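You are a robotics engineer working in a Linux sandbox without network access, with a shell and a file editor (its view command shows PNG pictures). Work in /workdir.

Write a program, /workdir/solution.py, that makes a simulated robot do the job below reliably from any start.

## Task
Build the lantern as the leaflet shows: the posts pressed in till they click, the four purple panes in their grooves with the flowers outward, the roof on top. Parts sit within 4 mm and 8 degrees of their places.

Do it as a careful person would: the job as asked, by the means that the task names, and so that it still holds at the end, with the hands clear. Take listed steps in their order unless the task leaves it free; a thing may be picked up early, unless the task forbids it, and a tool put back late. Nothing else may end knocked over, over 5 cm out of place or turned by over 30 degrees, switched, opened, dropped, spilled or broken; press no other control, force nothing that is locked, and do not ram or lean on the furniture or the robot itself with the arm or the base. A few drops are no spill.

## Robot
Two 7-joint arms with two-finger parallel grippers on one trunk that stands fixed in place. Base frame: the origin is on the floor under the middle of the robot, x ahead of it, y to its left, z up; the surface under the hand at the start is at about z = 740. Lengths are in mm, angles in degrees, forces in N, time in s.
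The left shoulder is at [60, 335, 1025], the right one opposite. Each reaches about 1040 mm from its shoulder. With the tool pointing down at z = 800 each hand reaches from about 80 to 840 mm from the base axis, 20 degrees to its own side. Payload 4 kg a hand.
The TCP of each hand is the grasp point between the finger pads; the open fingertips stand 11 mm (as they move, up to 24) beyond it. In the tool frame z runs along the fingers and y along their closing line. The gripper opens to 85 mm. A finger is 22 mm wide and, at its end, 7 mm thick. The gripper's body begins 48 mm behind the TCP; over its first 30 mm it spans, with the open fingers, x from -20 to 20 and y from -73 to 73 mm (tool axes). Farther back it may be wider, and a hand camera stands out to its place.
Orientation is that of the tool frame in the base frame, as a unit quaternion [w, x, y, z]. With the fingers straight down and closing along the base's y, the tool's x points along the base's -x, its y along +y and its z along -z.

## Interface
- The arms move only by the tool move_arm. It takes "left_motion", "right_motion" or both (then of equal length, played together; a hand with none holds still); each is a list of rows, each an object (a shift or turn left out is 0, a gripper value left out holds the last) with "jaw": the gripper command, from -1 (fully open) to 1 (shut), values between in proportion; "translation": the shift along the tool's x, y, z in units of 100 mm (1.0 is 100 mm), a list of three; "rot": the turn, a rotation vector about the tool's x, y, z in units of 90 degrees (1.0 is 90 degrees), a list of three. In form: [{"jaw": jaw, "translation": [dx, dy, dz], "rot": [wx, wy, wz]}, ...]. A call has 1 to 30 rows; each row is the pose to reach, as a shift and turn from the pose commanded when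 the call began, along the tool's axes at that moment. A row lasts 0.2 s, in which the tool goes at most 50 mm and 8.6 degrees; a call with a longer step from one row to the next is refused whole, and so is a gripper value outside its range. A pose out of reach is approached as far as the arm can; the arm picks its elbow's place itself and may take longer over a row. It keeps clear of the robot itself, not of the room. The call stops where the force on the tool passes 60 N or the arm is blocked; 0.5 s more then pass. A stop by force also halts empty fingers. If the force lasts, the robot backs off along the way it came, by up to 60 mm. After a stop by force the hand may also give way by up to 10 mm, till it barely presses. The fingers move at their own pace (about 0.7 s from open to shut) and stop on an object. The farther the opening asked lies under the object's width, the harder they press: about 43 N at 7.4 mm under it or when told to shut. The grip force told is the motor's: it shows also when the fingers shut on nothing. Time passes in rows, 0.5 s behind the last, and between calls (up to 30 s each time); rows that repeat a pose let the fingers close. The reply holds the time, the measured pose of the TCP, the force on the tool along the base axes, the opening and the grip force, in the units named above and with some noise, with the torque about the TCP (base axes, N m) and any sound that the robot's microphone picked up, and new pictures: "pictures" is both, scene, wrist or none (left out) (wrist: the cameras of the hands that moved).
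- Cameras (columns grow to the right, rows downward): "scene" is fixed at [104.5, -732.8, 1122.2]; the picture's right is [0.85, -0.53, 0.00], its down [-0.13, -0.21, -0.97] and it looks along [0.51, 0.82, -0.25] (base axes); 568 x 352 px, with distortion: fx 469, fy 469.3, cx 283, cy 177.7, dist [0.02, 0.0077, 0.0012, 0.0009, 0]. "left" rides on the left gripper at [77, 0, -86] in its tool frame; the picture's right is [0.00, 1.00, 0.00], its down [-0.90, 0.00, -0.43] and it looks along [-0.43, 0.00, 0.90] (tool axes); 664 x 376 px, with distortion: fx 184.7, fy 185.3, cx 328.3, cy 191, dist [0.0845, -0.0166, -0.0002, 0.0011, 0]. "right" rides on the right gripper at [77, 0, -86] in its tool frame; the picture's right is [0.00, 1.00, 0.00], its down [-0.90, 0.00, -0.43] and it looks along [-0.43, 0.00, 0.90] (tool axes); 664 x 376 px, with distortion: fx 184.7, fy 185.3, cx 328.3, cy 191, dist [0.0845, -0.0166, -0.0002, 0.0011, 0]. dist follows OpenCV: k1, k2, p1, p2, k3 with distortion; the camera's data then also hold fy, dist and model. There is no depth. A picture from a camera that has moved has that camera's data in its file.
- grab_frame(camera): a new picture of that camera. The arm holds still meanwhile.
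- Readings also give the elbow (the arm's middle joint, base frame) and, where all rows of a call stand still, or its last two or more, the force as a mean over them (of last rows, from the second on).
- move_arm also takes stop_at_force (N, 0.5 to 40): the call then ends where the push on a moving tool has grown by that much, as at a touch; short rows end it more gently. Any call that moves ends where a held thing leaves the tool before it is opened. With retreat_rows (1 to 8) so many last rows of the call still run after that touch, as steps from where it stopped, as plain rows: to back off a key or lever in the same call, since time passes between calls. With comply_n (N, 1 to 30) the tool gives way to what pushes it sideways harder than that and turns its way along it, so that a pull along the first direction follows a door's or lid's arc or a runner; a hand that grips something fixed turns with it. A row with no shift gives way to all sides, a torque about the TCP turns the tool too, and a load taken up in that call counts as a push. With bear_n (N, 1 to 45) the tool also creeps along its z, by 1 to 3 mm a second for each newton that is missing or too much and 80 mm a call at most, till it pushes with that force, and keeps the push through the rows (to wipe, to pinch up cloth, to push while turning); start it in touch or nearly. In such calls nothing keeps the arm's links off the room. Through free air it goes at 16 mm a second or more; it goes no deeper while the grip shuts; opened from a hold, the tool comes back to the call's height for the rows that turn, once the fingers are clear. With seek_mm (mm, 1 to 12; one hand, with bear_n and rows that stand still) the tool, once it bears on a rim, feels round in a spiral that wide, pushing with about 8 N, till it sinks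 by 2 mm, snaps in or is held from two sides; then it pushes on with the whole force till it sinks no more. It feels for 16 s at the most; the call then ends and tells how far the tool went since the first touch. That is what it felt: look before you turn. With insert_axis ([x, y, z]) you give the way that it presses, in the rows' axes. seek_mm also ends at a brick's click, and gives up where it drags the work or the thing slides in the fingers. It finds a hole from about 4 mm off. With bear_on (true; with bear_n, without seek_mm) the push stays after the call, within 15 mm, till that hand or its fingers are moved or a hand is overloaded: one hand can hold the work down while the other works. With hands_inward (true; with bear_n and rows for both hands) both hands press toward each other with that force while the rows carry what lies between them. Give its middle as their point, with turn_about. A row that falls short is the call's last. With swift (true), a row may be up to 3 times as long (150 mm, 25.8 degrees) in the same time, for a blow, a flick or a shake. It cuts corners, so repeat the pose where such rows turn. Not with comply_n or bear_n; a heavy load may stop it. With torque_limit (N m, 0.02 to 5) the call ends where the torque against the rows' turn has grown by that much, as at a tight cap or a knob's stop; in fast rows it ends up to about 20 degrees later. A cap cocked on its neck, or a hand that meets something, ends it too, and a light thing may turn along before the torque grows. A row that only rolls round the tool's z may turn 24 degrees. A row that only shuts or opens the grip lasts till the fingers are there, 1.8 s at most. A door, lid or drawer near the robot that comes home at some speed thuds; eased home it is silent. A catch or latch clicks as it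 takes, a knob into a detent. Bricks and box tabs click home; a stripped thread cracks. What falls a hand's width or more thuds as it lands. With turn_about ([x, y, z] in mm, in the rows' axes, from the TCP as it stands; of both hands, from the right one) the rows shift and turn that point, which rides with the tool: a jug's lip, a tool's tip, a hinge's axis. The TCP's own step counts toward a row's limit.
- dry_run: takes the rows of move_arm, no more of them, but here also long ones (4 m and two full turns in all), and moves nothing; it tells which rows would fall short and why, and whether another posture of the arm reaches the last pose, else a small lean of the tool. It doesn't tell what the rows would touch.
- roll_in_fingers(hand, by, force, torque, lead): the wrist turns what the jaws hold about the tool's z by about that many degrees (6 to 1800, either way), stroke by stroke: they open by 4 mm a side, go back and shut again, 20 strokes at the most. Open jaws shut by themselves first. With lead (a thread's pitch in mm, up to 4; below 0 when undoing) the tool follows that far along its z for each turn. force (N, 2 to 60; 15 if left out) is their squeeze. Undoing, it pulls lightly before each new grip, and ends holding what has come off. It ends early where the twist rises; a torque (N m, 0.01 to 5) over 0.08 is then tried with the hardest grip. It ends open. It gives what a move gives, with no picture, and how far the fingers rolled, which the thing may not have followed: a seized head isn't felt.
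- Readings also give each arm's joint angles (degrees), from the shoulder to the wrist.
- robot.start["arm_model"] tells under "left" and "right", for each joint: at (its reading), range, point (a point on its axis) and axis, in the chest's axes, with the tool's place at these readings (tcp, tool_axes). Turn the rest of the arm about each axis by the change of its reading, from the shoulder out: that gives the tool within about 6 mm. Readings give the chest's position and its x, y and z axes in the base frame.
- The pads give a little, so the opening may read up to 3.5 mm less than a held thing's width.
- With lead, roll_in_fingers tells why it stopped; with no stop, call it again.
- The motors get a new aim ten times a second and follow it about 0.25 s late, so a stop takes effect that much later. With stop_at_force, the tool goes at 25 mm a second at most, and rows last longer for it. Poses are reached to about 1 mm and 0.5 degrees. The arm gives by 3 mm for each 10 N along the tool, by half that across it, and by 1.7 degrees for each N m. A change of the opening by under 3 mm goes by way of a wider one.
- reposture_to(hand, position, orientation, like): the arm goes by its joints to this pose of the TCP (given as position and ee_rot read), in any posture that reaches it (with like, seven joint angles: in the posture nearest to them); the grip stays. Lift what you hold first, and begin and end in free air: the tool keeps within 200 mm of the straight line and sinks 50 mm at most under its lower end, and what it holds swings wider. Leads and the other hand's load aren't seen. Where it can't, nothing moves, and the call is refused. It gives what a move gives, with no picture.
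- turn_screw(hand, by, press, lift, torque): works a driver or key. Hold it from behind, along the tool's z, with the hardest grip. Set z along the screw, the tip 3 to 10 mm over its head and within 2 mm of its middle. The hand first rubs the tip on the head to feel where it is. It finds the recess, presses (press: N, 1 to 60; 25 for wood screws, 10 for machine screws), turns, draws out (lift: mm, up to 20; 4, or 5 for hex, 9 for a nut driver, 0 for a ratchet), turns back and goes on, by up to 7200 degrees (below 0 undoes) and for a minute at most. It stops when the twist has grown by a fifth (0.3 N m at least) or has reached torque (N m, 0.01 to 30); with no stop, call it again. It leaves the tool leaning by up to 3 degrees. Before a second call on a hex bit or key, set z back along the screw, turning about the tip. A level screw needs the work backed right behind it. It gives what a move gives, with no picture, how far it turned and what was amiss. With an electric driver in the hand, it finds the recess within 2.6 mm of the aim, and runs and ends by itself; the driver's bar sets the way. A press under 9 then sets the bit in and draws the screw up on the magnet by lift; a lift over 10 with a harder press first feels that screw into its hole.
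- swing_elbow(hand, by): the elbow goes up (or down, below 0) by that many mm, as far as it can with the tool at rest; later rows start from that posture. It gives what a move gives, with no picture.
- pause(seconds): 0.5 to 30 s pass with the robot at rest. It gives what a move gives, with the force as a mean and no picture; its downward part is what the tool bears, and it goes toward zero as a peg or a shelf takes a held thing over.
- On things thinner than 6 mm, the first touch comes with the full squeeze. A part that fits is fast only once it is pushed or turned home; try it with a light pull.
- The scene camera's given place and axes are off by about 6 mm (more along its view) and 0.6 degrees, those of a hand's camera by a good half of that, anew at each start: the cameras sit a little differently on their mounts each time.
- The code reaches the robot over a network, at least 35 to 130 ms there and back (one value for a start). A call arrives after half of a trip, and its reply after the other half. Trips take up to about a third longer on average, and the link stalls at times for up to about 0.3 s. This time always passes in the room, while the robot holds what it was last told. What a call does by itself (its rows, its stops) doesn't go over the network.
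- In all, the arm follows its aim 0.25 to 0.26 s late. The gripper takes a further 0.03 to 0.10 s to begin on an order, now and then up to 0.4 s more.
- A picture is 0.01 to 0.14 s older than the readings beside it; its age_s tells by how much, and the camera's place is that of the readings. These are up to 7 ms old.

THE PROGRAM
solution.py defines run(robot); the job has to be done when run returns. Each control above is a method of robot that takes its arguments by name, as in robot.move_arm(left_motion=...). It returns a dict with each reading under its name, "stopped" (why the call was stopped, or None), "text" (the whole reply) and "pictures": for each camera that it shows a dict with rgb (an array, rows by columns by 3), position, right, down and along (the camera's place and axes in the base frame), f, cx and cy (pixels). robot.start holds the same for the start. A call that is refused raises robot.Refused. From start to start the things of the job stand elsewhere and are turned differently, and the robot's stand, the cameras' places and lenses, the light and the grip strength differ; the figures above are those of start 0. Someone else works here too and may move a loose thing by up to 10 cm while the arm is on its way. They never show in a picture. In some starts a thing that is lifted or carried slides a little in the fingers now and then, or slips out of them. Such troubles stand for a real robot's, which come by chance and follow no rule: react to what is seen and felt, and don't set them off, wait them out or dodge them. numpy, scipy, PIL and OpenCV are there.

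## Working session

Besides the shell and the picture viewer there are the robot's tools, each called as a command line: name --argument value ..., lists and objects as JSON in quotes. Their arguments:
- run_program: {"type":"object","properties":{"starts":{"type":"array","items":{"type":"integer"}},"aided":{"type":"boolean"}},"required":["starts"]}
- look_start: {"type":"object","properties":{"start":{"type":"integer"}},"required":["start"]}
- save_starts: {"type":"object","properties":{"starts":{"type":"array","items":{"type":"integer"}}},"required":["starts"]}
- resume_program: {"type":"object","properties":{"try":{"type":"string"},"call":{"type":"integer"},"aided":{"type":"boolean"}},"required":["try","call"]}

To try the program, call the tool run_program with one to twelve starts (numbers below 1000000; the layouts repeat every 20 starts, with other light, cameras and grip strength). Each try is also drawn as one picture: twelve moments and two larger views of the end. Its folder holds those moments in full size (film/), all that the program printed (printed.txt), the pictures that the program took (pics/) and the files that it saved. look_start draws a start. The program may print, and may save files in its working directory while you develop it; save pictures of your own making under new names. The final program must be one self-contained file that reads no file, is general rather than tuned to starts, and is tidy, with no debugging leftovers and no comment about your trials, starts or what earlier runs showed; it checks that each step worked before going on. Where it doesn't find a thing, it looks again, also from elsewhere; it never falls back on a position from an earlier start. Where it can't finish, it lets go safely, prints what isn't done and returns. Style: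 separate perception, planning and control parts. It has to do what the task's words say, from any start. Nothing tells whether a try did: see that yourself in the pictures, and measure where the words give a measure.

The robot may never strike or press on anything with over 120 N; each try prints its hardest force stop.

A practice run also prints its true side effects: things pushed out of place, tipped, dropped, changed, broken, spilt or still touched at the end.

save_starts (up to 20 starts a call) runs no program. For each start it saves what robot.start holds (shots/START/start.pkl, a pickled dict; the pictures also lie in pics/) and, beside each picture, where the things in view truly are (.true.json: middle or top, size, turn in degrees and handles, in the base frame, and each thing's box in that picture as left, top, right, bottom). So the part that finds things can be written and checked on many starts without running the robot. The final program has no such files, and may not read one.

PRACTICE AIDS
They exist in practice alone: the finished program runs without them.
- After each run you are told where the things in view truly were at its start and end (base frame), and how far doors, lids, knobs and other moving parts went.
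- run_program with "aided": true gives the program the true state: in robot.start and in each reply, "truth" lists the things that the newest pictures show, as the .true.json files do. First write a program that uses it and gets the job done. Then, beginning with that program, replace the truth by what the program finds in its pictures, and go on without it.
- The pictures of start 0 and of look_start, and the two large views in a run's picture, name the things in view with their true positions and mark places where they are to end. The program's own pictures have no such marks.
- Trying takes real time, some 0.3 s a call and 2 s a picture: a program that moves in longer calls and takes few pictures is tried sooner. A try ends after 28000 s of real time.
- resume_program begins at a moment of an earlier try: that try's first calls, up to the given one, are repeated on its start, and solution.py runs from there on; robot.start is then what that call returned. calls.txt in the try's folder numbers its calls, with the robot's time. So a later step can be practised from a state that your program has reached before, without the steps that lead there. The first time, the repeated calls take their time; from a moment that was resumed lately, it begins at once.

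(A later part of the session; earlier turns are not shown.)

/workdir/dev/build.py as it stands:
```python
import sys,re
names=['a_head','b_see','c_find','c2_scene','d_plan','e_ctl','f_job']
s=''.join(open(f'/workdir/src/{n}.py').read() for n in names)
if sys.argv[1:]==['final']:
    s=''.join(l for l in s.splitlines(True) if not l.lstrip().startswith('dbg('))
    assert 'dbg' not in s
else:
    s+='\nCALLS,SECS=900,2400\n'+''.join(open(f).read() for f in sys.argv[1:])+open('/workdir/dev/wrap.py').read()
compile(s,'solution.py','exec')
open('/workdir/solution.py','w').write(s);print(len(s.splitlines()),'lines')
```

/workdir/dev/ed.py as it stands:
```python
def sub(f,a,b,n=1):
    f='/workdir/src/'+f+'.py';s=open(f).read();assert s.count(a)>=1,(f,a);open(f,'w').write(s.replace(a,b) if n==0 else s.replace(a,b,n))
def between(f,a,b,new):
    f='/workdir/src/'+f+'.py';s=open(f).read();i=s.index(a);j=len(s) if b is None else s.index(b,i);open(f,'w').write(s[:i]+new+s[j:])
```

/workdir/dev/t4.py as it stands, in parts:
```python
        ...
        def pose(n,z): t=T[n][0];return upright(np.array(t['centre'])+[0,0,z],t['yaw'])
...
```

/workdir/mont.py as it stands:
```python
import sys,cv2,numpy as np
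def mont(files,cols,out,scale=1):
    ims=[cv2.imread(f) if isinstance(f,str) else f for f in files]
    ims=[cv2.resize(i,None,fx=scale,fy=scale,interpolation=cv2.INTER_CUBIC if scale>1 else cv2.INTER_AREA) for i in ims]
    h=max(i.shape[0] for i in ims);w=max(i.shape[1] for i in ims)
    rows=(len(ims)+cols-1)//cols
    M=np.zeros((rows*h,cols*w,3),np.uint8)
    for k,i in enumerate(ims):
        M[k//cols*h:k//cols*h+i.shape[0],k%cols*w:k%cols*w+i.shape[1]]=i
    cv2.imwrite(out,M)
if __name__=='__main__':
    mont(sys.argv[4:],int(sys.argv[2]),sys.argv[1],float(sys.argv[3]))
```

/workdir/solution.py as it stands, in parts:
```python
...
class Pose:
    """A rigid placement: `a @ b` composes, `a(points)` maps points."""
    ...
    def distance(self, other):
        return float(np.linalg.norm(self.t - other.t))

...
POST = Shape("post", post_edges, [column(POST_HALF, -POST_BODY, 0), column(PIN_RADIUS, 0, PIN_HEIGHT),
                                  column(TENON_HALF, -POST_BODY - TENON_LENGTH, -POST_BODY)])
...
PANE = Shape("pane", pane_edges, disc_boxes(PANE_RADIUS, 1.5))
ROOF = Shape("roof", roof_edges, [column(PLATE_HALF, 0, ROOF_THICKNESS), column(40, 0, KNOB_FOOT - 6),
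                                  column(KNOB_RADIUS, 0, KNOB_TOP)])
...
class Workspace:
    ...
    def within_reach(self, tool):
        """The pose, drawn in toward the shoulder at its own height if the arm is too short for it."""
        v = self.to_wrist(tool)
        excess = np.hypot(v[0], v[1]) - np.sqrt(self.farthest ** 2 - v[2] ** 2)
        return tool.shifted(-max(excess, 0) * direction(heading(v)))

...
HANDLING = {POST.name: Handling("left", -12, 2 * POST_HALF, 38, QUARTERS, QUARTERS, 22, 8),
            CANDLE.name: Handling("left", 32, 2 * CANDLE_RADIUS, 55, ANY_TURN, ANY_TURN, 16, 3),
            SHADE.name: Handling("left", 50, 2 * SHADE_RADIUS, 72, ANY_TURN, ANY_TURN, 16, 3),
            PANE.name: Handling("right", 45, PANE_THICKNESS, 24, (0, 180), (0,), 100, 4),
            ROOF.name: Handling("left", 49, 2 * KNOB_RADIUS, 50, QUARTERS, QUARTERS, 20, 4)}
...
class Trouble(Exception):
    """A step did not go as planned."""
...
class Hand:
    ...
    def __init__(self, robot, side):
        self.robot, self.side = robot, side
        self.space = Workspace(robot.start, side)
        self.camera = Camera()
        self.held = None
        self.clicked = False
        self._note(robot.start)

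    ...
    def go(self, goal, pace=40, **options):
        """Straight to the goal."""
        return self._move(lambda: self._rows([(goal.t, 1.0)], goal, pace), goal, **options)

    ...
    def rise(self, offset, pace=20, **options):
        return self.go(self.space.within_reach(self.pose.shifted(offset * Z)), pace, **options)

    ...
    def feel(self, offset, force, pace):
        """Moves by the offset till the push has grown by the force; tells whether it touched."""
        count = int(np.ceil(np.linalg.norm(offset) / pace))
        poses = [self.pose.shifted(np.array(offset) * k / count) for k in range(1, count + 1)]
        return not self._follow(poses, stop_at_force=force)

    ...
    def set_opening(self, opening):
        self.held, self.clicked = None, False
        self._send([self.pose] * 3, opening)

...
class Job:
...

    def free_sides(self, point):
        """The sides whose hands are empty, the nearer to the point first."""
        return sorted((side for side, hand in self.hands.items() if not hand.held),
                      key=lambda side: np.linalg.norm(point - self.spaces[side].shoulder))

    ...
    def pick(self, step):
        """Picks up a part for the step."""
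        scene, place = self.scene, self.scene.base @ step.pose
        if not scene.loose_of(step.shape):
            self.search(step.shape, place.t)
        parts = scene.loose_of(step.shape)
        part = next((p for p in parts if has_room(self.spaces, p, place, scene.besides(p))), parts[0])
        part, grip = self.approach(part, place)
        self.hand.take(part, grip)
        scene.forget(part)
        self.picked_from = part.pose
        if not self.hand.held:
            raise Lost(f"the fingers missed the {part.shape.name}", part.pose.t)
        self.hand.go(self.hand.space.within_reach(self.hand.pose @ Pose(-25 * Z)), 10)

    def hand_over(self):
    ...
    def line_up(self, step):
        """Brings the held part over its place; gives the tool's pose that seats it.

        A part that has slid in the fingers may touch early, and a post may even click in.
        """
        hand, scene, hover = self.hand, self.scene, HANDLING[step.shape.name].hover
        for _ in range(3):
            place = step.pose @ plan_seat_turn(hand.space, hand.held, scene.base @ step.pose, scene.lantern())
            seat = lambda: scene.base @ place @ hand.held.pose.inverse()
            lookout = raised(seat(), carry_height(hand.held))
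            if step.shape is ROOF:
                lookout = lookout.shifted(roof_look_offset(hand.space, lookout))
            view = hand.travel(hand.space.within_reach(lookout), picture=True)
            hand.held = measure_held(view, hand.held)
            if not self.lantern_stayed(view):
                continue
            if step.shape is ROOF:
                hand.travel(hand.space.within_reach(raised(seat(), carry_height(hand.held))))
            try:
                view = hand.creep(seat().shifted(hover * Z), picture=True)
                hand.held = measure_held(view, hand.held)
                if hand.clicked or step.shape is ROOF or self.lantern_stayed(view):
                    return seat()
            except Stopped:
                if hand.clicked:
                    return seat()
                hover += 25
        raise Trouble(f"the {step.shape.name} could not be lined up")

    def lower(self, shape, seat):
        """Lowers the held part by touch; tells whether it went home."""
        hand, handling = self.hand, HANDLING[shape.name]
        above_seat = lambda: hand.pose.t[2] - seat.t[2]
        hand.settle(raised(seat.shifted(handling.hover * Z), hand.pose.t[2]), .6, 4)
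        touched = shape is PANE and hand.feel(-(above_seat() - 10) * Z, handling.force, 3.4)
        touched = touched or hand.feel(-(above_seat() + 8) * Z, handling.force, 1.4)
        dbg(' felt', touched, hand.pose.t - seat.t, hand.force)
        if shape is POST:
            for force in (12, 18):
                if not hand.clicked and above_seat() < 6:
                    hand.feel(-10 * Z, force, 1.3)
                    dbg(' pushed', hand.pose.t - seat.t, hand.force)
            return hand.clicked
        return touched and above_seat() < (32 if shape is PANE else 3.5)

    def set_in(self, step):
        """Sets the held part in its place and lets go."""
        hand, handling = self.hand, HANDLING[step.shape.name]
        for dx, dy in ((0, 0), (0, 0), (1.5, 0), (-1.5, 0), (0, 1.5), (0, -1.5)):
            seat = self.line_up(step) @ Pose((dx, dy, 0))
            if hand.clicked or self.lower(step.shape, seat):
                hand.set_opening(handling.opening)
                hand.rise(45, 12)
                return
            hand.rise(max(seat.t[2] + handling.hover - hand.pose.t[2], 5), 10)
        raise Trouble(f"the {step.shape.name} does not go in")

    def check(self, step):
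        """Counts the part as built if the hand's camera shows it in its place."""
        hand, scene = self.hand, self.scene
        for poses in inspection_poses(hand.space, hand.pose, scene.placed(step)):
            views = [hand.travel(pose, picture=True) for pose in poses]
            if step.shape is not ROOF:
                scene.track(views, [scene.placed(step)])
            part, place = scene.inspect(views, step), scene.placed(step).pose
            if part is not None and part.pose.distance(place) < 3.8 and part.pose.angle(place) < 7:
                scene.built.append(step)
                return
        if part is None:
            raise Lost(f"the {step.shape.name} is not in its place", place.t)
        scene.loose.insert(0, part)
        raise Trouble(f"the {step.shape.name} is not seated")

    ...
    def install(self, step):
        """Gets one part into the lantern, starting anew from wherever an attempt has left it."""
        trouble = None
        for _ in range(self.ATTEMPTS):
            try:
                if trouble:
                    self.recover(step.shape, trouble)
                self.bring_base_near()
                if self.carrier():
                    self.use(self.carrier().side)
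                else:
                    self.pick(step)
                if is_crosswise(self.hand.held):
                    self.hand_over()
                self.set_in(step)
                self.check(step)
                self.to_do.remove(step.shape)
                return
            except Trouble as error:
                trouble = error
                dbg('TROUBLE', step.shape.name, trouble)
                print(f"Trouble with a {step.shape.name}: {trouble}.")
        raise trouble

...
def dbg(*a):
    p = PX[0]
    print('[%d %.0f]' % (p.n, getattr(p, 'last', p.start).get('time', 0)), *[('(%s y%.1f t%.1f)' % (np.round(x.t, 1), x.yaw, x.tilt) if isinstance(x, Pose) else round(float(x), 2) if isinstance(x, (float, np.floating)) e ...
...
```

```bash
cd /workdir/dev; cp -r ../src ../src_v2; cat > e2.py <<'EOF'
from ed import *
sub('e_ctl','''        self.held, self.clicked = None, False
        self._send''','''        self.held = None
        self._send''')
sub('f_job','''    def free_sides(self, point):''','''    def clicked(self):
        """Whether a post has clicked in since the present step began."""
        return any(hand.clicked for hand in self.hands.values())

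    def free_sides(self, point):''')
sub('f_job','''        """Picks up a part for the step."""''','''        """Picks up a part for the step; a post that has dropped into its socket is pressed in instead."""''')
sub('f_job','''        self.hand.go(self.hand.space.within_reach(self.hand.pose @ Pose(-25 * Z)), 10)
''','''        if step.shape is POST and part.pose.distance(place) < 8:
            self.press()
        if not self.clicked():
            self.hand.go(self.hand.space.within_reach(self.hand.pose @ Pose(-25 * Z)), 10)
''')
sub('f_job','''                if hand.clicked or step.shape is ROOF''','''                if self.clicked() or step.shape is ROOF''')
sub('f_job','''                if hand.clicked:
                    return seat()''','''                if self.clicked():
                    return seat()''')
between('f_job','''        if shape is POST:
            for force in (12, 18):''','''    def check(self, step):''','''        if shape is POST:
            return above_seat() < 6 and self.press() or self.clicked()
        return touched and above_seat() < (32 if shape is PANE else 3.5)

    def press(self):
        """Presses the held post, which stands in its socket, harder and harder; tells whether it clicked."""
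        for force in (12, 18):
            if not self.clicked():
                self.hand.feel(-10 * Z, force, 1.3)
                dbg(' pushed', self.hand.pose.t, self.hand.force)
        return self.clicked()

    def set_in(self, step):
        """Sets the held part in its place and lets go."""
        hand, handling = self.hand, HANDLING[step.shape.name]
        for dx, dy in ((0, 0), (0, 0), (1.5, 0), (-1.5, 0), (0, 1.5), (0, -1.5)):
            seat = hand.pose if self.clicked() else self.line_up(step) @ Pose((dx, dy, 0))
            if self.clicked() or self.lower(step.shape, seat):
                hand.set_opening(handling.opening)
                hand.rise(45, 12)
                return
            hand.rise(max(seat.t[2] + handling.hover - hand.pose.t[2], 5), 10)
        raise Trouble(f"the {step.shape.name} does not go in")

''')
sub('f_job','''        trouble = None
        for _ in range(self.ATTEMPTS):''','''        trouble = None
        for hand in self.hands.values():
            hand.clicked = False
        for _ in range(self.ATTEMPTS):''')
EOF
python3 e2.py && python3 build.py final && cp ../solution.py final_v2.py; grep -n "clicked" ../src/*.py
```

```text
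1759 lines
../src/e_ctl.py:31:        self.clicked = False
../src/e_ctl.py:41:        self.clicked |= "snap" in str(reply.get("heard"))
../src/f_job.py:35:    def clicked(self):
../src/f_job.py:36:        """Whether a post has clicked in since the present step began."""
../src/f_job.py:37:        return any(hand.clicked for hand in self.hands.values())
../src/f_job.py:160:        if not self.clicked():
../src/f_job.py:218:                if self.clicked() or step.shape is ROOF or self.lantern_stayed(view):
../src/f_job.py:221:                if self.clicked():
../src/f_job.py:235:            return above_seat() < 6 and self.press() or self.clicked()
../src/f_job.py:239:        """Presses the held post, which stands in its socket, harder and harder; tells whether it clicked."""
../src/f_job.py:241:            if not self.clicked():
../src/f_job.py:244:        return self.clicked()
../src/f_job.py:250:            seat = hand.pose if self.clicked() else self.line_up(step) @ Pose((dx, dy, 0))
../src/f_job.py:251:            if self.clicked() or self.lower(step.shape, seat):
../src/f_job.py:289:            hand.clicked = False
```

run_program --starts '[120,121,122]'

```text
start 120: the program ran to its end; ended at 593 s after 205 calls; force stops 0; side effects: none; picture: runs/027_start120/film.png
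truly, at the start (base frame, mm): lantern base middle [542.0, 14.0, 751.0], turned -49.0 degrees; battery candle middle [382.0, 110.0, 760.0], turned -68.0 degrees; amber shade middle [611.0, 491.0, 778.0], turned 146.0 degrees; purple pane middle [434.0, -230.0, 812.0], turned -98.0 degrees; purple pane middle [500.0, -269.0, 812.0], turned -98.0 degrees; purple pane middle [573.0, -248.0, 812.0], turned -98.0 degrees; purple pane middle [638.0, -287.0, 812.0], turned -98.0 degrees; lantern roof middle [643.0, 267.0, 771.0], turned -5.0 degrees; grooved post middle [414.0, 372.0, 821.0], turned -97.0 degrees; grooved post middle [405.0, 297.0, 821.0], turned -97.0 degrees; grooved post middle [488.0, 363.0, 821.0], turned -97.0 degrees; grooved post middle [480.0, 288.0, 821.0], turned -97.0 degrees; pane board middle [542.0, -297.0, 754.0], turned -98.0 degrees; post board middle [536.0, 377.0, 750.0], turned -97.0 degrees
truly, at the end (base frame, mm): lantern base middle [542.0, 14.0, 751.0], turned -49.0 degrees; purple pane middle [592.0, 56.0, 818.0], turned 131.0 degrees; purple pane middle [584.0, -35.0, 818.0], turned 41.0 degrees; purple pane middle [501.0, 63.0, 818.0], turned -139.0 degrees; purple pane middle [493.0, -28.0, 818.0], turned -49.0 degrees; lantern roof middle [543.0, 13.0, 905.0], turned -49.0 degrees; grooved post middle [536.0, -77.0, 818.0], turned -139.0 degrees; grooved post middle [633.0, 8.0, 818.0], turned -139.0 degrees; grooved post middle [451.0, 20.0, 818.0], turned -139.0 degrees; post board middle [536.0, 377.0, 750.0], turned -97.0 degrees; pane board middle [542.0, -297.0, 754.0], turned -98.0 degrees
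Trouble with a post: the post left the fingers.
The lantern is built.

start 121: the program ran to its end; ended at 511 s after 186 calls; force stops 0; side effects: none; picture: runs/027_start121/film.png
truly, at the start (base frame, mm): lantern base middle [364.0, 18.0, 751.0], turned -66.0 degrees; battery candle middle [365.0, 437.0, 768.0], turned -61.0 degrees; amber shade middle [461.0, 449.0, 778.0], turned 25.0 degrees; purple pane middle [328.0, -217.0, 812.0], turned -98.0 degrees; purple pane middle [393.0, -257.0, 812.0], turned -98.0 degrees; purple pane middle [467.0, -237.0, 812.0], turned -98.0 degrees; purple pane middle [531.0, -277.0, 812.0], turned -98.0 degrees; lantern roof middle [532.0, 261.0, 771.0], turned -100.0 degrees; grooved post middle [339.0, 360.0, 821.0], turned -95.0 degrees; grooved post middle [333.0, 286.0, 821.0], turned -95.0 degrees; grooved post middle [414.0, 354.0, 821.0], turned -95.0 degrees; grooved post middle [408.0, 279.0, 821.0], turned -95.0 degrees; pane board middle [435.0, -286.0, 754.0], turned -98.0 degrees; post board middle [460.0, 370.0, 750.0], turned -95.0 degrees; lantern leaflet middle [795.0, 24.0, 873.0], turned -77.0 degrees
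truly, at the end (base frame, mm): lantern base middle [364.0, 18.0, 751.0], turned -66.0 degrees; purple pane middle [423.0, 43.0, 818.0], turned 114.0 degrees; purple pane middle [390.0, -42.0, 818.0], turned 24.0 degrees; purple pane middle [339.0, 77.0, 818.0], turned -156.0 degrees; purple pane middle [305.0, -8.0, 818.0], turned -66.0 degrees; lantern roof middle [364.0, 17.0, 905.0], turned -156.0 degrees; grooved post middle [331.0, -67.0, 818.0], turned -156.0 degrees; grooved post middle [449.0, -15.0, 818.0], turned -157.0 degrees; grooved post middle [279.0, 51.0, 818.0], turned -156.0 degrees; post board middle [460.0, 370.0, 750.0], turned -95.0 degrees; pane board middle [435.0, -286.0, 754.0], turned -98.0 degrees
The lantern is built.

start 122: the program ran to its end; ended at 528 s after 203 calls; force stops 0; side effects: none; picture: runs/027_start122/film.png
truly, at the start (base frame, mm): lantern base middle [603.0, -23.0, 751.0], turned 33.0 degrees; battery candle middle [650.0, 141.0, 760.0], turned -113.0 degrees; amber shade middle [670.0, 242.0, 778.0], turned -21.0 degrees; purple pane middle [475.0, -331.0, 812.0], turned -83.0 degrees; purple pane middle [548.0, -352.0, 812.0], turned -83.0 degrees; purple pane middle [614.0, -314.0, 812.0], turned -83.0 degrees; purple pane middle [687.0, -336.0, 812.0], turned -83.0 degrees; lantern roof middle [715.0, 408.0, 771.0], turned -85.0 degrees; grooved post middle [484.0, 313.0, 821.0], turned -94.0 degrees; grooved post middle [479.0, 238.0, 821.0], turned -94.0 degrees; grooved post middle [559.0, 309.0, 821.0], turned -94.0 degrees; grooved post middle [554.0, 234.0, 821.0], turned -94.0 degrees; post board middle [605.0, 326.0, 750.0], turned -94.0 degrees; pane board middle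 [596.0, -369.0, 754.0], turned -83.0 degrees
truly, at the end (base frame, mm): lantern base middle [554.0, -4.0, 751.0], turned 32.0 degrees; amber shade middle [553.0, -4.0, 788.0], turned -63.0 degrees; purple pane middle [609.0, 30.0, 818.0], turned 122.0 degrees; purple pane middle [587.0, -58.0, 818.0], turned 33.0 degrees; purple pane middle [520.0, 52.0, 818.0], turned -147.0 degrees; purple pane middle [499.0, -37.0, 818.0], turned -58.0 degrees; lantern roof middle [554.0, -4.0, 905.0], turned -148.0 degrees; grooved post middle [534.0, -93.0, 818.0], turned -148.0 degrees; grooved post middle [643.0, -23.0, 818.0], turned -148.0 degrees; grooved post middle [465.0, 16.0, 818.0], turned -148.0 degrees; pane board middle [596.0, -369.0, 754.0], turned -83.0 degrees
The lantern is built.
```

```bash
cd /workdir/dev; cat off.py; python3 dropstat.py '018_*'; cat job6.py job7.py
```

```text
import sys,pickle,glob,json,time
sys.path.insert(0,'/workdir')
from mont import mont
def load_src(*names):
    src=''.join(open(f'/workdir/src/{n}.py').read() for n in names)
    exec(compile(src,'src','exec'),globals())
def draw(view,fits,scale=2,crop=None):
    im=cv2.resize(view.rgb[...,::-1].astype(np.uint8),None,fx=scale,fy=scale,interpolation=cv2.INTER_CUBIC)
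    pts=[]
    for f in fits:
        for p in f.probes:
            if p.view is view and len(p.points):
                off,fd=p.peaks();px=view.project(f.pose(p.points));pts.append(px)
                for q,o,g in zip(px,off,fd):
                    cv2.circle(im,tuple(int(v) for v in np.rint(((q+.5)*scale-.5)*8)),8,(0,255,0) if g and abs(o)<1 else (255,0,255),-1,cv2.LINE_AA,3)
    if crop and pts:
        c=(np.vstack(pts).min(0)+np.vstack(pts).max(0))/2*scale
        im=cv2.getRectSubPix(im,(crop,crop),tuple(np.rint(c).astype(float)))
    return im
def P(p): return f'{np.round(p.t,1)} yaw {p.yaw:.1f} tilt {p.tilt:.1f}'
def load_log(run):
    return pickle.load(open(f'/workdir/runs/{run}/log.pkl','rb'))
def views_of(log,mounts):
    V={}
    for i,(m,kw,o) in enumerate(log):
        if i and isinstance(o,dict):
            for c,p in (o.get('pictures') or {}).items():
                if c in mounts:
                    p=dict(p,rgb=cv2.imdecode(p['rgb'],1))
                    v=View(p,np.array(o[c+'_position']),o[c+'_width'],mounts[c]);v.side=c;v.i=i;v.truth=o.get('truth');V[i]=v
    return V
def tr(log,name,i=0): return [t for t in log[i][2]['truth'] if name in t['name']]
def calibrated(run):
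    log=load_log(run);e,t,y=pickle.load(open(f'/workdir/dev/cal_{run}.pkl','rb'))
    M={'left':Camera(),'right':Camera()}
    for k in M: M[k].error=e[k]
    return log,views_of(log,M),upright(t,y)
def overlay(view,model,pose,half=50,scale=5,covers=(),centre=None):
    p=Probe(view,model,pose,3,covers)
    c=np.rint(view.project(pose(centre)) if centre is not None else (p.pixels.min(0)+p.pixels.max(0))/2)
    im=cv2.getRectSubPix(view.rgb[...,::-1].astype(np.uint8),(2*half+1,2*half+1),tuple(c))
    im=cv2.resize(im,None,fx=scale,fy=scale,interpolation=cv2.INTER_CUBIC)
    off,fd=p.peaks()
    for q,o,g in zip(p.pixels,off,fd):
        q=(q-c+half+.5)*scale-.5
        cv2.circle(im,tuple(int(v) for v in np.rint(q*8)),10,(0,255,0) if g and abs(o)<1 else (255,0,255),-1,cv2.LINE_AA,3)
    return im
import re,os
def survey_run(s):
    run=glob.glob(f'/workdir/runs/00[89]_start{s}')[0];log=pickle.load(open(run+'/log.pkl','rb'))
    M={'left':Camera(),'right':Camera()};V=views_of(log,M)
    txt=open(run+'/dbg.txt').read() if os.path.exists(run+'/dbg.txt') else open(run+'/printed.txt').read()
    E={k:np.array(re.search(r'\] '+k+r' \(.*?\) \[(.*?)\]',txt).group(1).split(),float) for k in M}
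    T={}
    for m,kw,o in log:
        for t in o.get('truth') or []:
            if not any(np.linalg.norm(np.subtract(t['centre'],u['centre']))<5 for u in T.get(t['name'],[])): T.setdefault(t['name'],[]).append(t)
    return [v for v in V.values() if v.side=='left'],[v for v in V.values() if v.side=='right'],M,E,T
ALL=('a_head','b_see','c_find','c2_scene','d_plan')
def job_run(run):
    run=glob.glob('/workdir/runs/'+run)[0];log=pickle.load(open(run+'/log.pkl','rb'));txt=open(run+'/dbg.txt').read()
    M={'left':Camera(),'right':Camera()};V=views_of(log,M)
    for k in M:
        m=re.search(r'calibrated '+k+r' \(.*?\) \[(.*?)\]',txt)
        if m: M[k].error=np.array(m.group(1).split(),float);M[k].learn_table([v for v in V.values() if v.side==k][:5])
    return log,V,txt
def calls(txt,pat): return [int(m.group(1)) for m in re.finditer(r'^\[(\d+) \d+\] +'+pat,txt,re.M)]
018_start0 135 pane [ 498.1 -110.3] 14 35 [([448.0, -81.0, 750.0], 9), ([542.0, -297.0, 754.0], 0)]
018_start0 145 pane [ 551.1 -133.7] 12 23 [([531.0, -160.0, 760.0], 169), ([577.0, -249.0, 812.0], 87)]
018_start0 155 pane [509.6  19.7] 8 12 [([526.0, -161.0, 761.0], 168), ([236.0, -133.0, 29.0], 151), ([640.0, -284.0, 812.0], 87)]
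018_start0 165 pane [511.3 -61.3] 8 12 [([443.0, -83.0, 750.0], 9), ([497.0, -154.0, 752.0], 177), ([647.0, -166.0, 747.0], 7)]
018_start1 133 pane [ 369.  -109.7] 13 33 [([472.0, -109.0, 745.0], 176), ([435.0, -286.0, 754.0], 0)]
018_start1 146 pane [ 391.4 -154.7] 9 21 [([481.0, -101.0, 745.0], 176), ([290.0, -19.0, 24.0], 156)]
018_start1 158 pane [337.3  75.8] 12 13 [([359.0, 39.0, 819.0], 0)]
018_start1 168 pane [301.8  -8. ] 10 13 [([177.0, -279.0, 1.0], 0)]
018_start3 141 pane [528. -67.] 9 25 [([443.0, -7.0, 753.0], 12), ([612.0, -202.0, 754.0], 0)]
018_start3 151 pane [557.3 -26. ] 18 37 [([602.0, -2.0, 752.0], 11)]
018_start3 161 pane [470.8  24. ] 10 12 [([438.0, -11.0, 752.0], 11), ([425.0, -52.0, 749.0], 8)]
018_start3 172 pane [463.3 114.3] 14 14 [([464.0, 117.0, 818.0], 89)]
018_start4 140 pane [ 544.6 -131.4] 15 28 [([541.0, -125.0, 798.0], 104), ([595.0, -335.0, 754.0], 0)]
018_start4 150 pane [ 537.6 -106.4] 8 16 [([543.0, -149.0, 789.0], 126), ([537.0, -170.0, 787.0], 140)]
018_start4 160 pane [ 573.7 -200.5] 7 17 [([542.0, -342.0, 769.0], 180)]
018_start4 171 pane [ 522.9 -117.3] 8 14 [([543.0, -173.0, 787.0], 141), ([426.0, -229.0, 746.0], 174)]
018_start5 116 pane [ 523.7 -210.4] 12 31 [([559.0, -196.0, 754.0], 5), ([606.0, -367.0, 754.0], 0)]
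018_start5 126 pane [ 544.4 -131.7] 16 19 [([562.0, -210.0, 746.0], 5), ([560.0, -169.0, 756.0], 7)]
018_start5 136 pane [520.  -73.1] 9 14 [([563.0, -167.0, 757.0], 173)]
018_start5 146 pane [ 538.2 -179.2] 7 13 [([544.0, -228.0, 756.0], 176)]
018_start6 132 pane [426.6 -71.2] 18 33 [([478.0, -123.0, 754.0], 5), ([467.0, -286.0, 754.0], 0)]
018_start6 143 pane [ 441. -171.] 8 21 [([428.0, -155.0, 754.0], 5), ([496.0, -234.0, 812.0], 87)]
018_start6 155 pane [387.2  60.7] 12 12 [([337.0, 141.0, 741.0], 0), ([568.0, -265.0, 812.0], 87)]
018_start6 170 pane [420.  -90.5] 7 12 [([428.0, -174.0, 765.0], 174), ([472.0, -286.0, 754.0], 0)]
018_start7 123 pane [499.7 -14.2] 17 26 [([415.0, -66.0, 746.0], 5), ([530.0, -229.0, 754.0], 0)]
018_start7 133 pane [490.5 131. ] 16 19 [([335.0, 205.0, 753.0], 168)]
018_start7 143 pane [448.7   8.9] 11 14 [([481.0, -22.0, 799.0], 81)]
018_start7 153 pane [407.1  90.5] 13 14 [([421.0, 83.0, 798.0], 44)]
018_start8 175 pane [539.4 -95.1] 15 30 [([532.0, -138.0, 778.0], 141), ([519.0, -247.0, 812.0], 93), ([592.0, -208.0, 812.0], 87), ([568.0, -260.0, 754.0], 0)]
018_start8 186 pane [ 543.5 -166.9] 7 18 [([524.0, -151.0, 760.0], 164), ([512.0, -154.0, 760.0], 16), ([662.0, -229.0, 812.0], 87)]
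018_start8 197 pane [559.4   8.9] 10 15 [([573.0, -12.0, 819.0], 180)]
018_start8 211 pane [497.3 -18.6] 10 10 [([495.0, -15.0, 818.0], 90)]
018_start9 122 pane [383.3 -69. ] 10 32 [([296.0, -195.0, 758.0], 17), ([414.0, -184.0, 812.0], 87), ([458.0, -198.0, 754.0], 0)]
018_start9 132 pane [446.1 -47.9] 11 20 [([441.0, 81.0, 1.0], 180), ([482.0, -142.0, 812.0], 87), ([555.0, -163.0, 812.0], 87)]
018_start9 143 pane [430.3  74.4] 8 13 [([505.0, -27.0, 754.0], 175), ([463.0, -197.0, 754.0], 0)]
018_start9 160 pane [375.6  50.8] 9 10 [([274.0, 19.0, 741.0], 180)]
018_start10 132 pane [ 538.8 -121. ] 10 24 [([469.0, -134.0, 741.0], 180), ([617.0, -331.0, 754.0], 0)]
018_start10 142 pane [ 569.2 -153.7] 10 21 [([550.0, -161.0, 746.0], 176)]
018_start10 152 pane [496.6  90.9] 12 14 [([828.0, 495.0, 749.0], 172)]
018_start10 163 pane [546.5 -92.6] 8 14 [([554.0, -152.0, 745.0], 176), ([570.0, -148.0, 746.0], 176), ([617.0, -331.0, 754.0], 0)]
018_start11 134 pane [527.6 -90.6] 13 34 [([597.0, -74.0, 750.0], 9), ([602.0, -268.0, 754.0], 0)]
018_start11 144 pane [562.  -25.2] 18 22 [([599.0, -76.0, 750.0], 9), ([590.0, -71.0, 752.0], 9)]
018_start11 154 pane [496.   98.5] 13 13 [([497.0, 99.0, 818.0], 89)]
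018_start11 165 pane [474.8   9.6] 10 13 [([604.0, -76.0, 741.0], 0), ([608.0, -77.0, 742.0], 0), ([530.0, -90.0, 789.0], 126)]

SEED=1
def drop(self,step,k):
    h=self.hand;sc=self.scene
    rng=np.random.default_rng(int(PX[0].start['left_position'][0]*10)+k+SEED*100)
    seat=sc.base@step.pose@plan_seat_turn(h.space,h.held,sc.base@step.pose,sc.lantern())@h.held.pose.inverse()
    goal=h.space.within_reach(raised(seat,carry_height(h.held)))
    rows=h._rows(h.space.route(h.pose,goal,carry_height(h.held)),goal,40)
    n=min(rng.integers(7,19),len(rows));rows=rows+rows[-1:]*3;shape=h.held.shape;h.held=None
    inv=h.pose.inverse();R=[]
    for j,p in enumerate(rows[:n+3]):
        s=inv@p;R.append({'translation':(s.t/100).tolist(),'rot':(rotation_vector(s.R)/90).tolist(),'jaw':1.0 if j<n else 1-2*HANDLING[shape.name].opening/85})
    h._note(h.robot.move_arm(**{h.side+'_motion':R}));dbg('DROP',shape.name,h.pose,n,len(rows)-3)
def _build(self):
    for hand in self.hands.values():
        hand.take_posture(hand.space.park_pose())
    views = self.get_bearings("left") + self.get_bearings("right")
    self.scene.clutter = cluttered_places(views, self.scene.base)
    for k,step in enumerate(leaflet(self.scene.base, self.spaces)[:LAST]):
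        if k<FIRST: self.install(step);continue
        for _ in range(3):
            try:
                self.pick(step);drop(self,step,k);break
            except Trouble as t: dbg('TROUBLE',t)
        p=self.hand.pose.t*(1,1,0)+TABLE_Z*Z
        self.look_from(self.hand.side,self.hand.space.poses_round(p,350));dbg('LOOKED')
Job.build=_build
FIRST,LAST=6,10
FIRST,LAST=4,6
```

View /workdir/v/a.png

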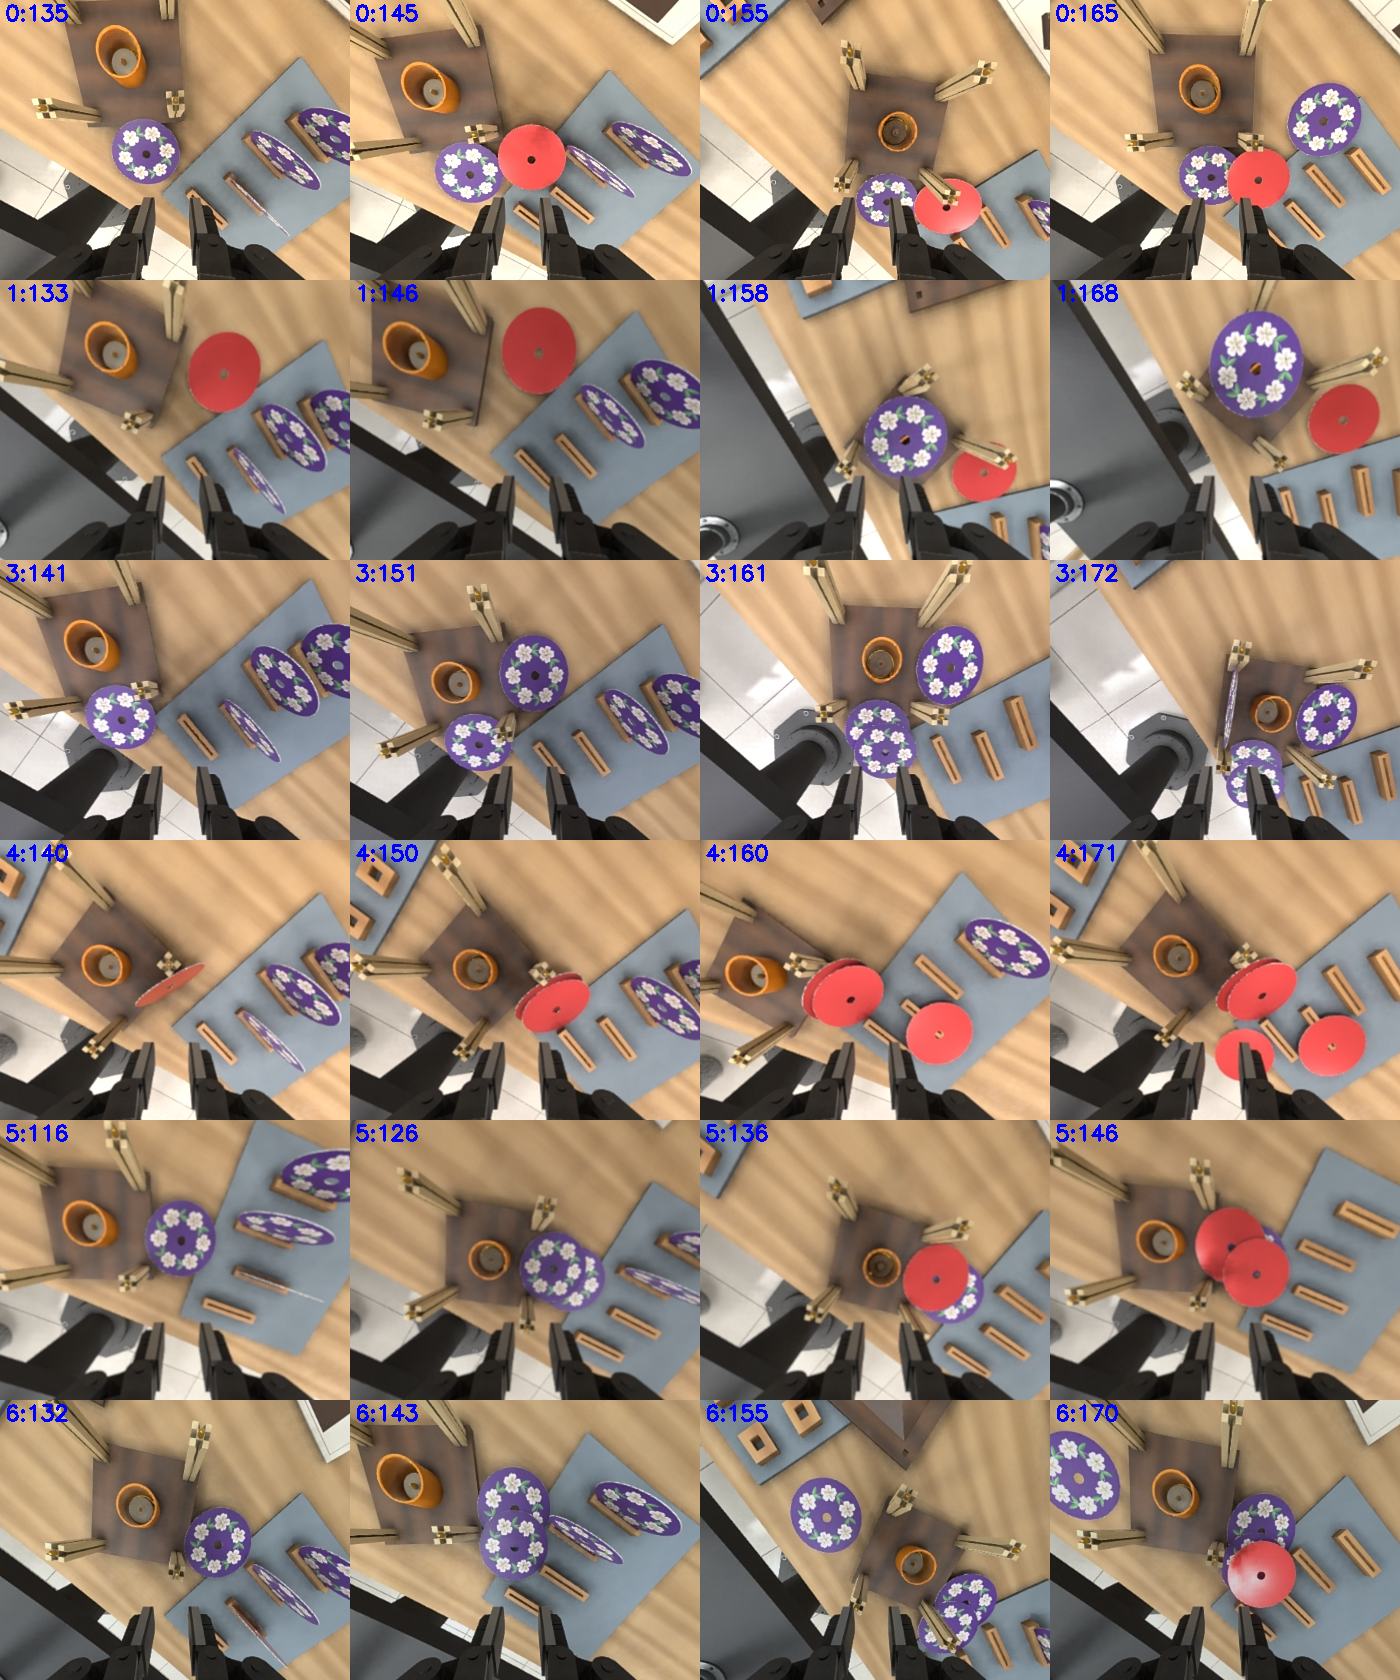

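```bash
cd /workdir/runs; for d in 0*; do n=$(cat $d/printed.txt $d/dbg.txt 2>/dev/null | grep -o "the [a-z]* left the fingers" | sort | uniq -c | tr '\n' ' '); [ -n "$n" ] && echo "$d $n"; done; ls | cut -d_ -f1 | uniq -c | tr '\n' ' '; python3 - <<'EOF'
import pickle
s=pickle.load(open('/workdir/shots/0/start.pkl','rb'))
print(s['arm_model']['left']['range'],s['arm_model']['right']['range'])
EOF
cat /workdir/dev/slip.py
```

```text
010_start45       2 the post left the fingers 
011_start55       2 the post left the fingers 
014_start55       2 the roof left the fingers 
014_start63       2 the roof left the fingers 
015_start76       2 the roof left the fingers 
016_start16       2 the pane left the fingers       2 the post left the fingers 
016_start17       2 the post left the fingers 
017_start100       1 the pane left the fingers 
017_start105       1 the post left the fingers 
017_start106       1 the roof left the fingers 
026_start15       4 the post left the fingers 
026_start2       2 the post left the fingers 
027_start120       1 the post left the fingers 
      1 002       1 003       1 004       2 005       1 006       2 007      12 008       8 009       6 010      12 011      10 012       6 013      12 014      12 015       6 016      12 017      12 018       1 019       1 020       1 021       1 022       1 023       1 024       1 025      12 026       3 027 [[-175.0, 175.0], [-126.0, 126.0], [-175.0, 175.0], [2.0, 145.0], [-175.0, 175.0], [-117.0, 117.0], [-175.0, 175.0]] [[-175.0, 175.0], [-126.0, 126.0], [-175.0, 175.0], [2.0, 145.0], [-175.0, 175.0], [-117.0, 117.0], [-175.0, 175.0]]
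import pickle,sys,numpy as np,glob
from scipy.spatial.transform import Rotation as Ro
np.set_printoptions(precision=1,suppress=True,linewidth=200)
for run in sorted(sum((glob.glob('/workdir/runs/'+a) for a in sys.argv[1:]),[])):
    log=pickle.load(open(run+'/log.pkl','rb'));ref={};ev=[]
    for i,(m,kw,o) in enumerate(log):
        if not isinstance(o,dict) or 'left_position' not in o: continue
        if 'left the tool' in str(o.get('stopped')): ev.append(f'{i} t{o["time"]} OUT {o.get("heard")}')
        for s in ('left','right'):
            if o[s+'_gripper_force']<10 or o[s+'_width']<.4: ref.pop(s,None);continue
            w,x,y,z=o[s+'_ee_rot'];R=Ro.from_quat([x,y,z,w]).as_matrix();p=np.array(o[s+'_position'])
            c=[(R.T@(t['centre']-p),t) for t in o.get('truth') or [] if 'board' not in t['name'] and 'base' not in t['name']]
            W={'grooved post':18,'battery candle':37,'amber shade':52,'purple pane':1,'lantern roof':25}
            c=[q for q in c if abs(W.get(q[1]['name'],-9)-o[s+'_width'])<3 and np.linalg.norm(q[0])<70]
            if not c: continue
            v,t=min(c,key=lambda q:np.linalg.norm(q[0][:2]))
            if s not in ref: ref[s]=(v,t['tilt'],o['time'])
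            elif np.linalg.norm(v-ref[s][0])>2.2 or abs(t['tilt']-ref[s][1])>2.5:
                ev.append(f"{i} t{o['time']} +{o['time']-ref[s][2]:.0f}s {t['name'].split()[-1]} d{v-ref[s][0]} tilt{t['tilt']}");ref[s]=(v,t['tilt'],ref[s][2])
    print(run.split('/')[-1],' | '.join(ev))
```

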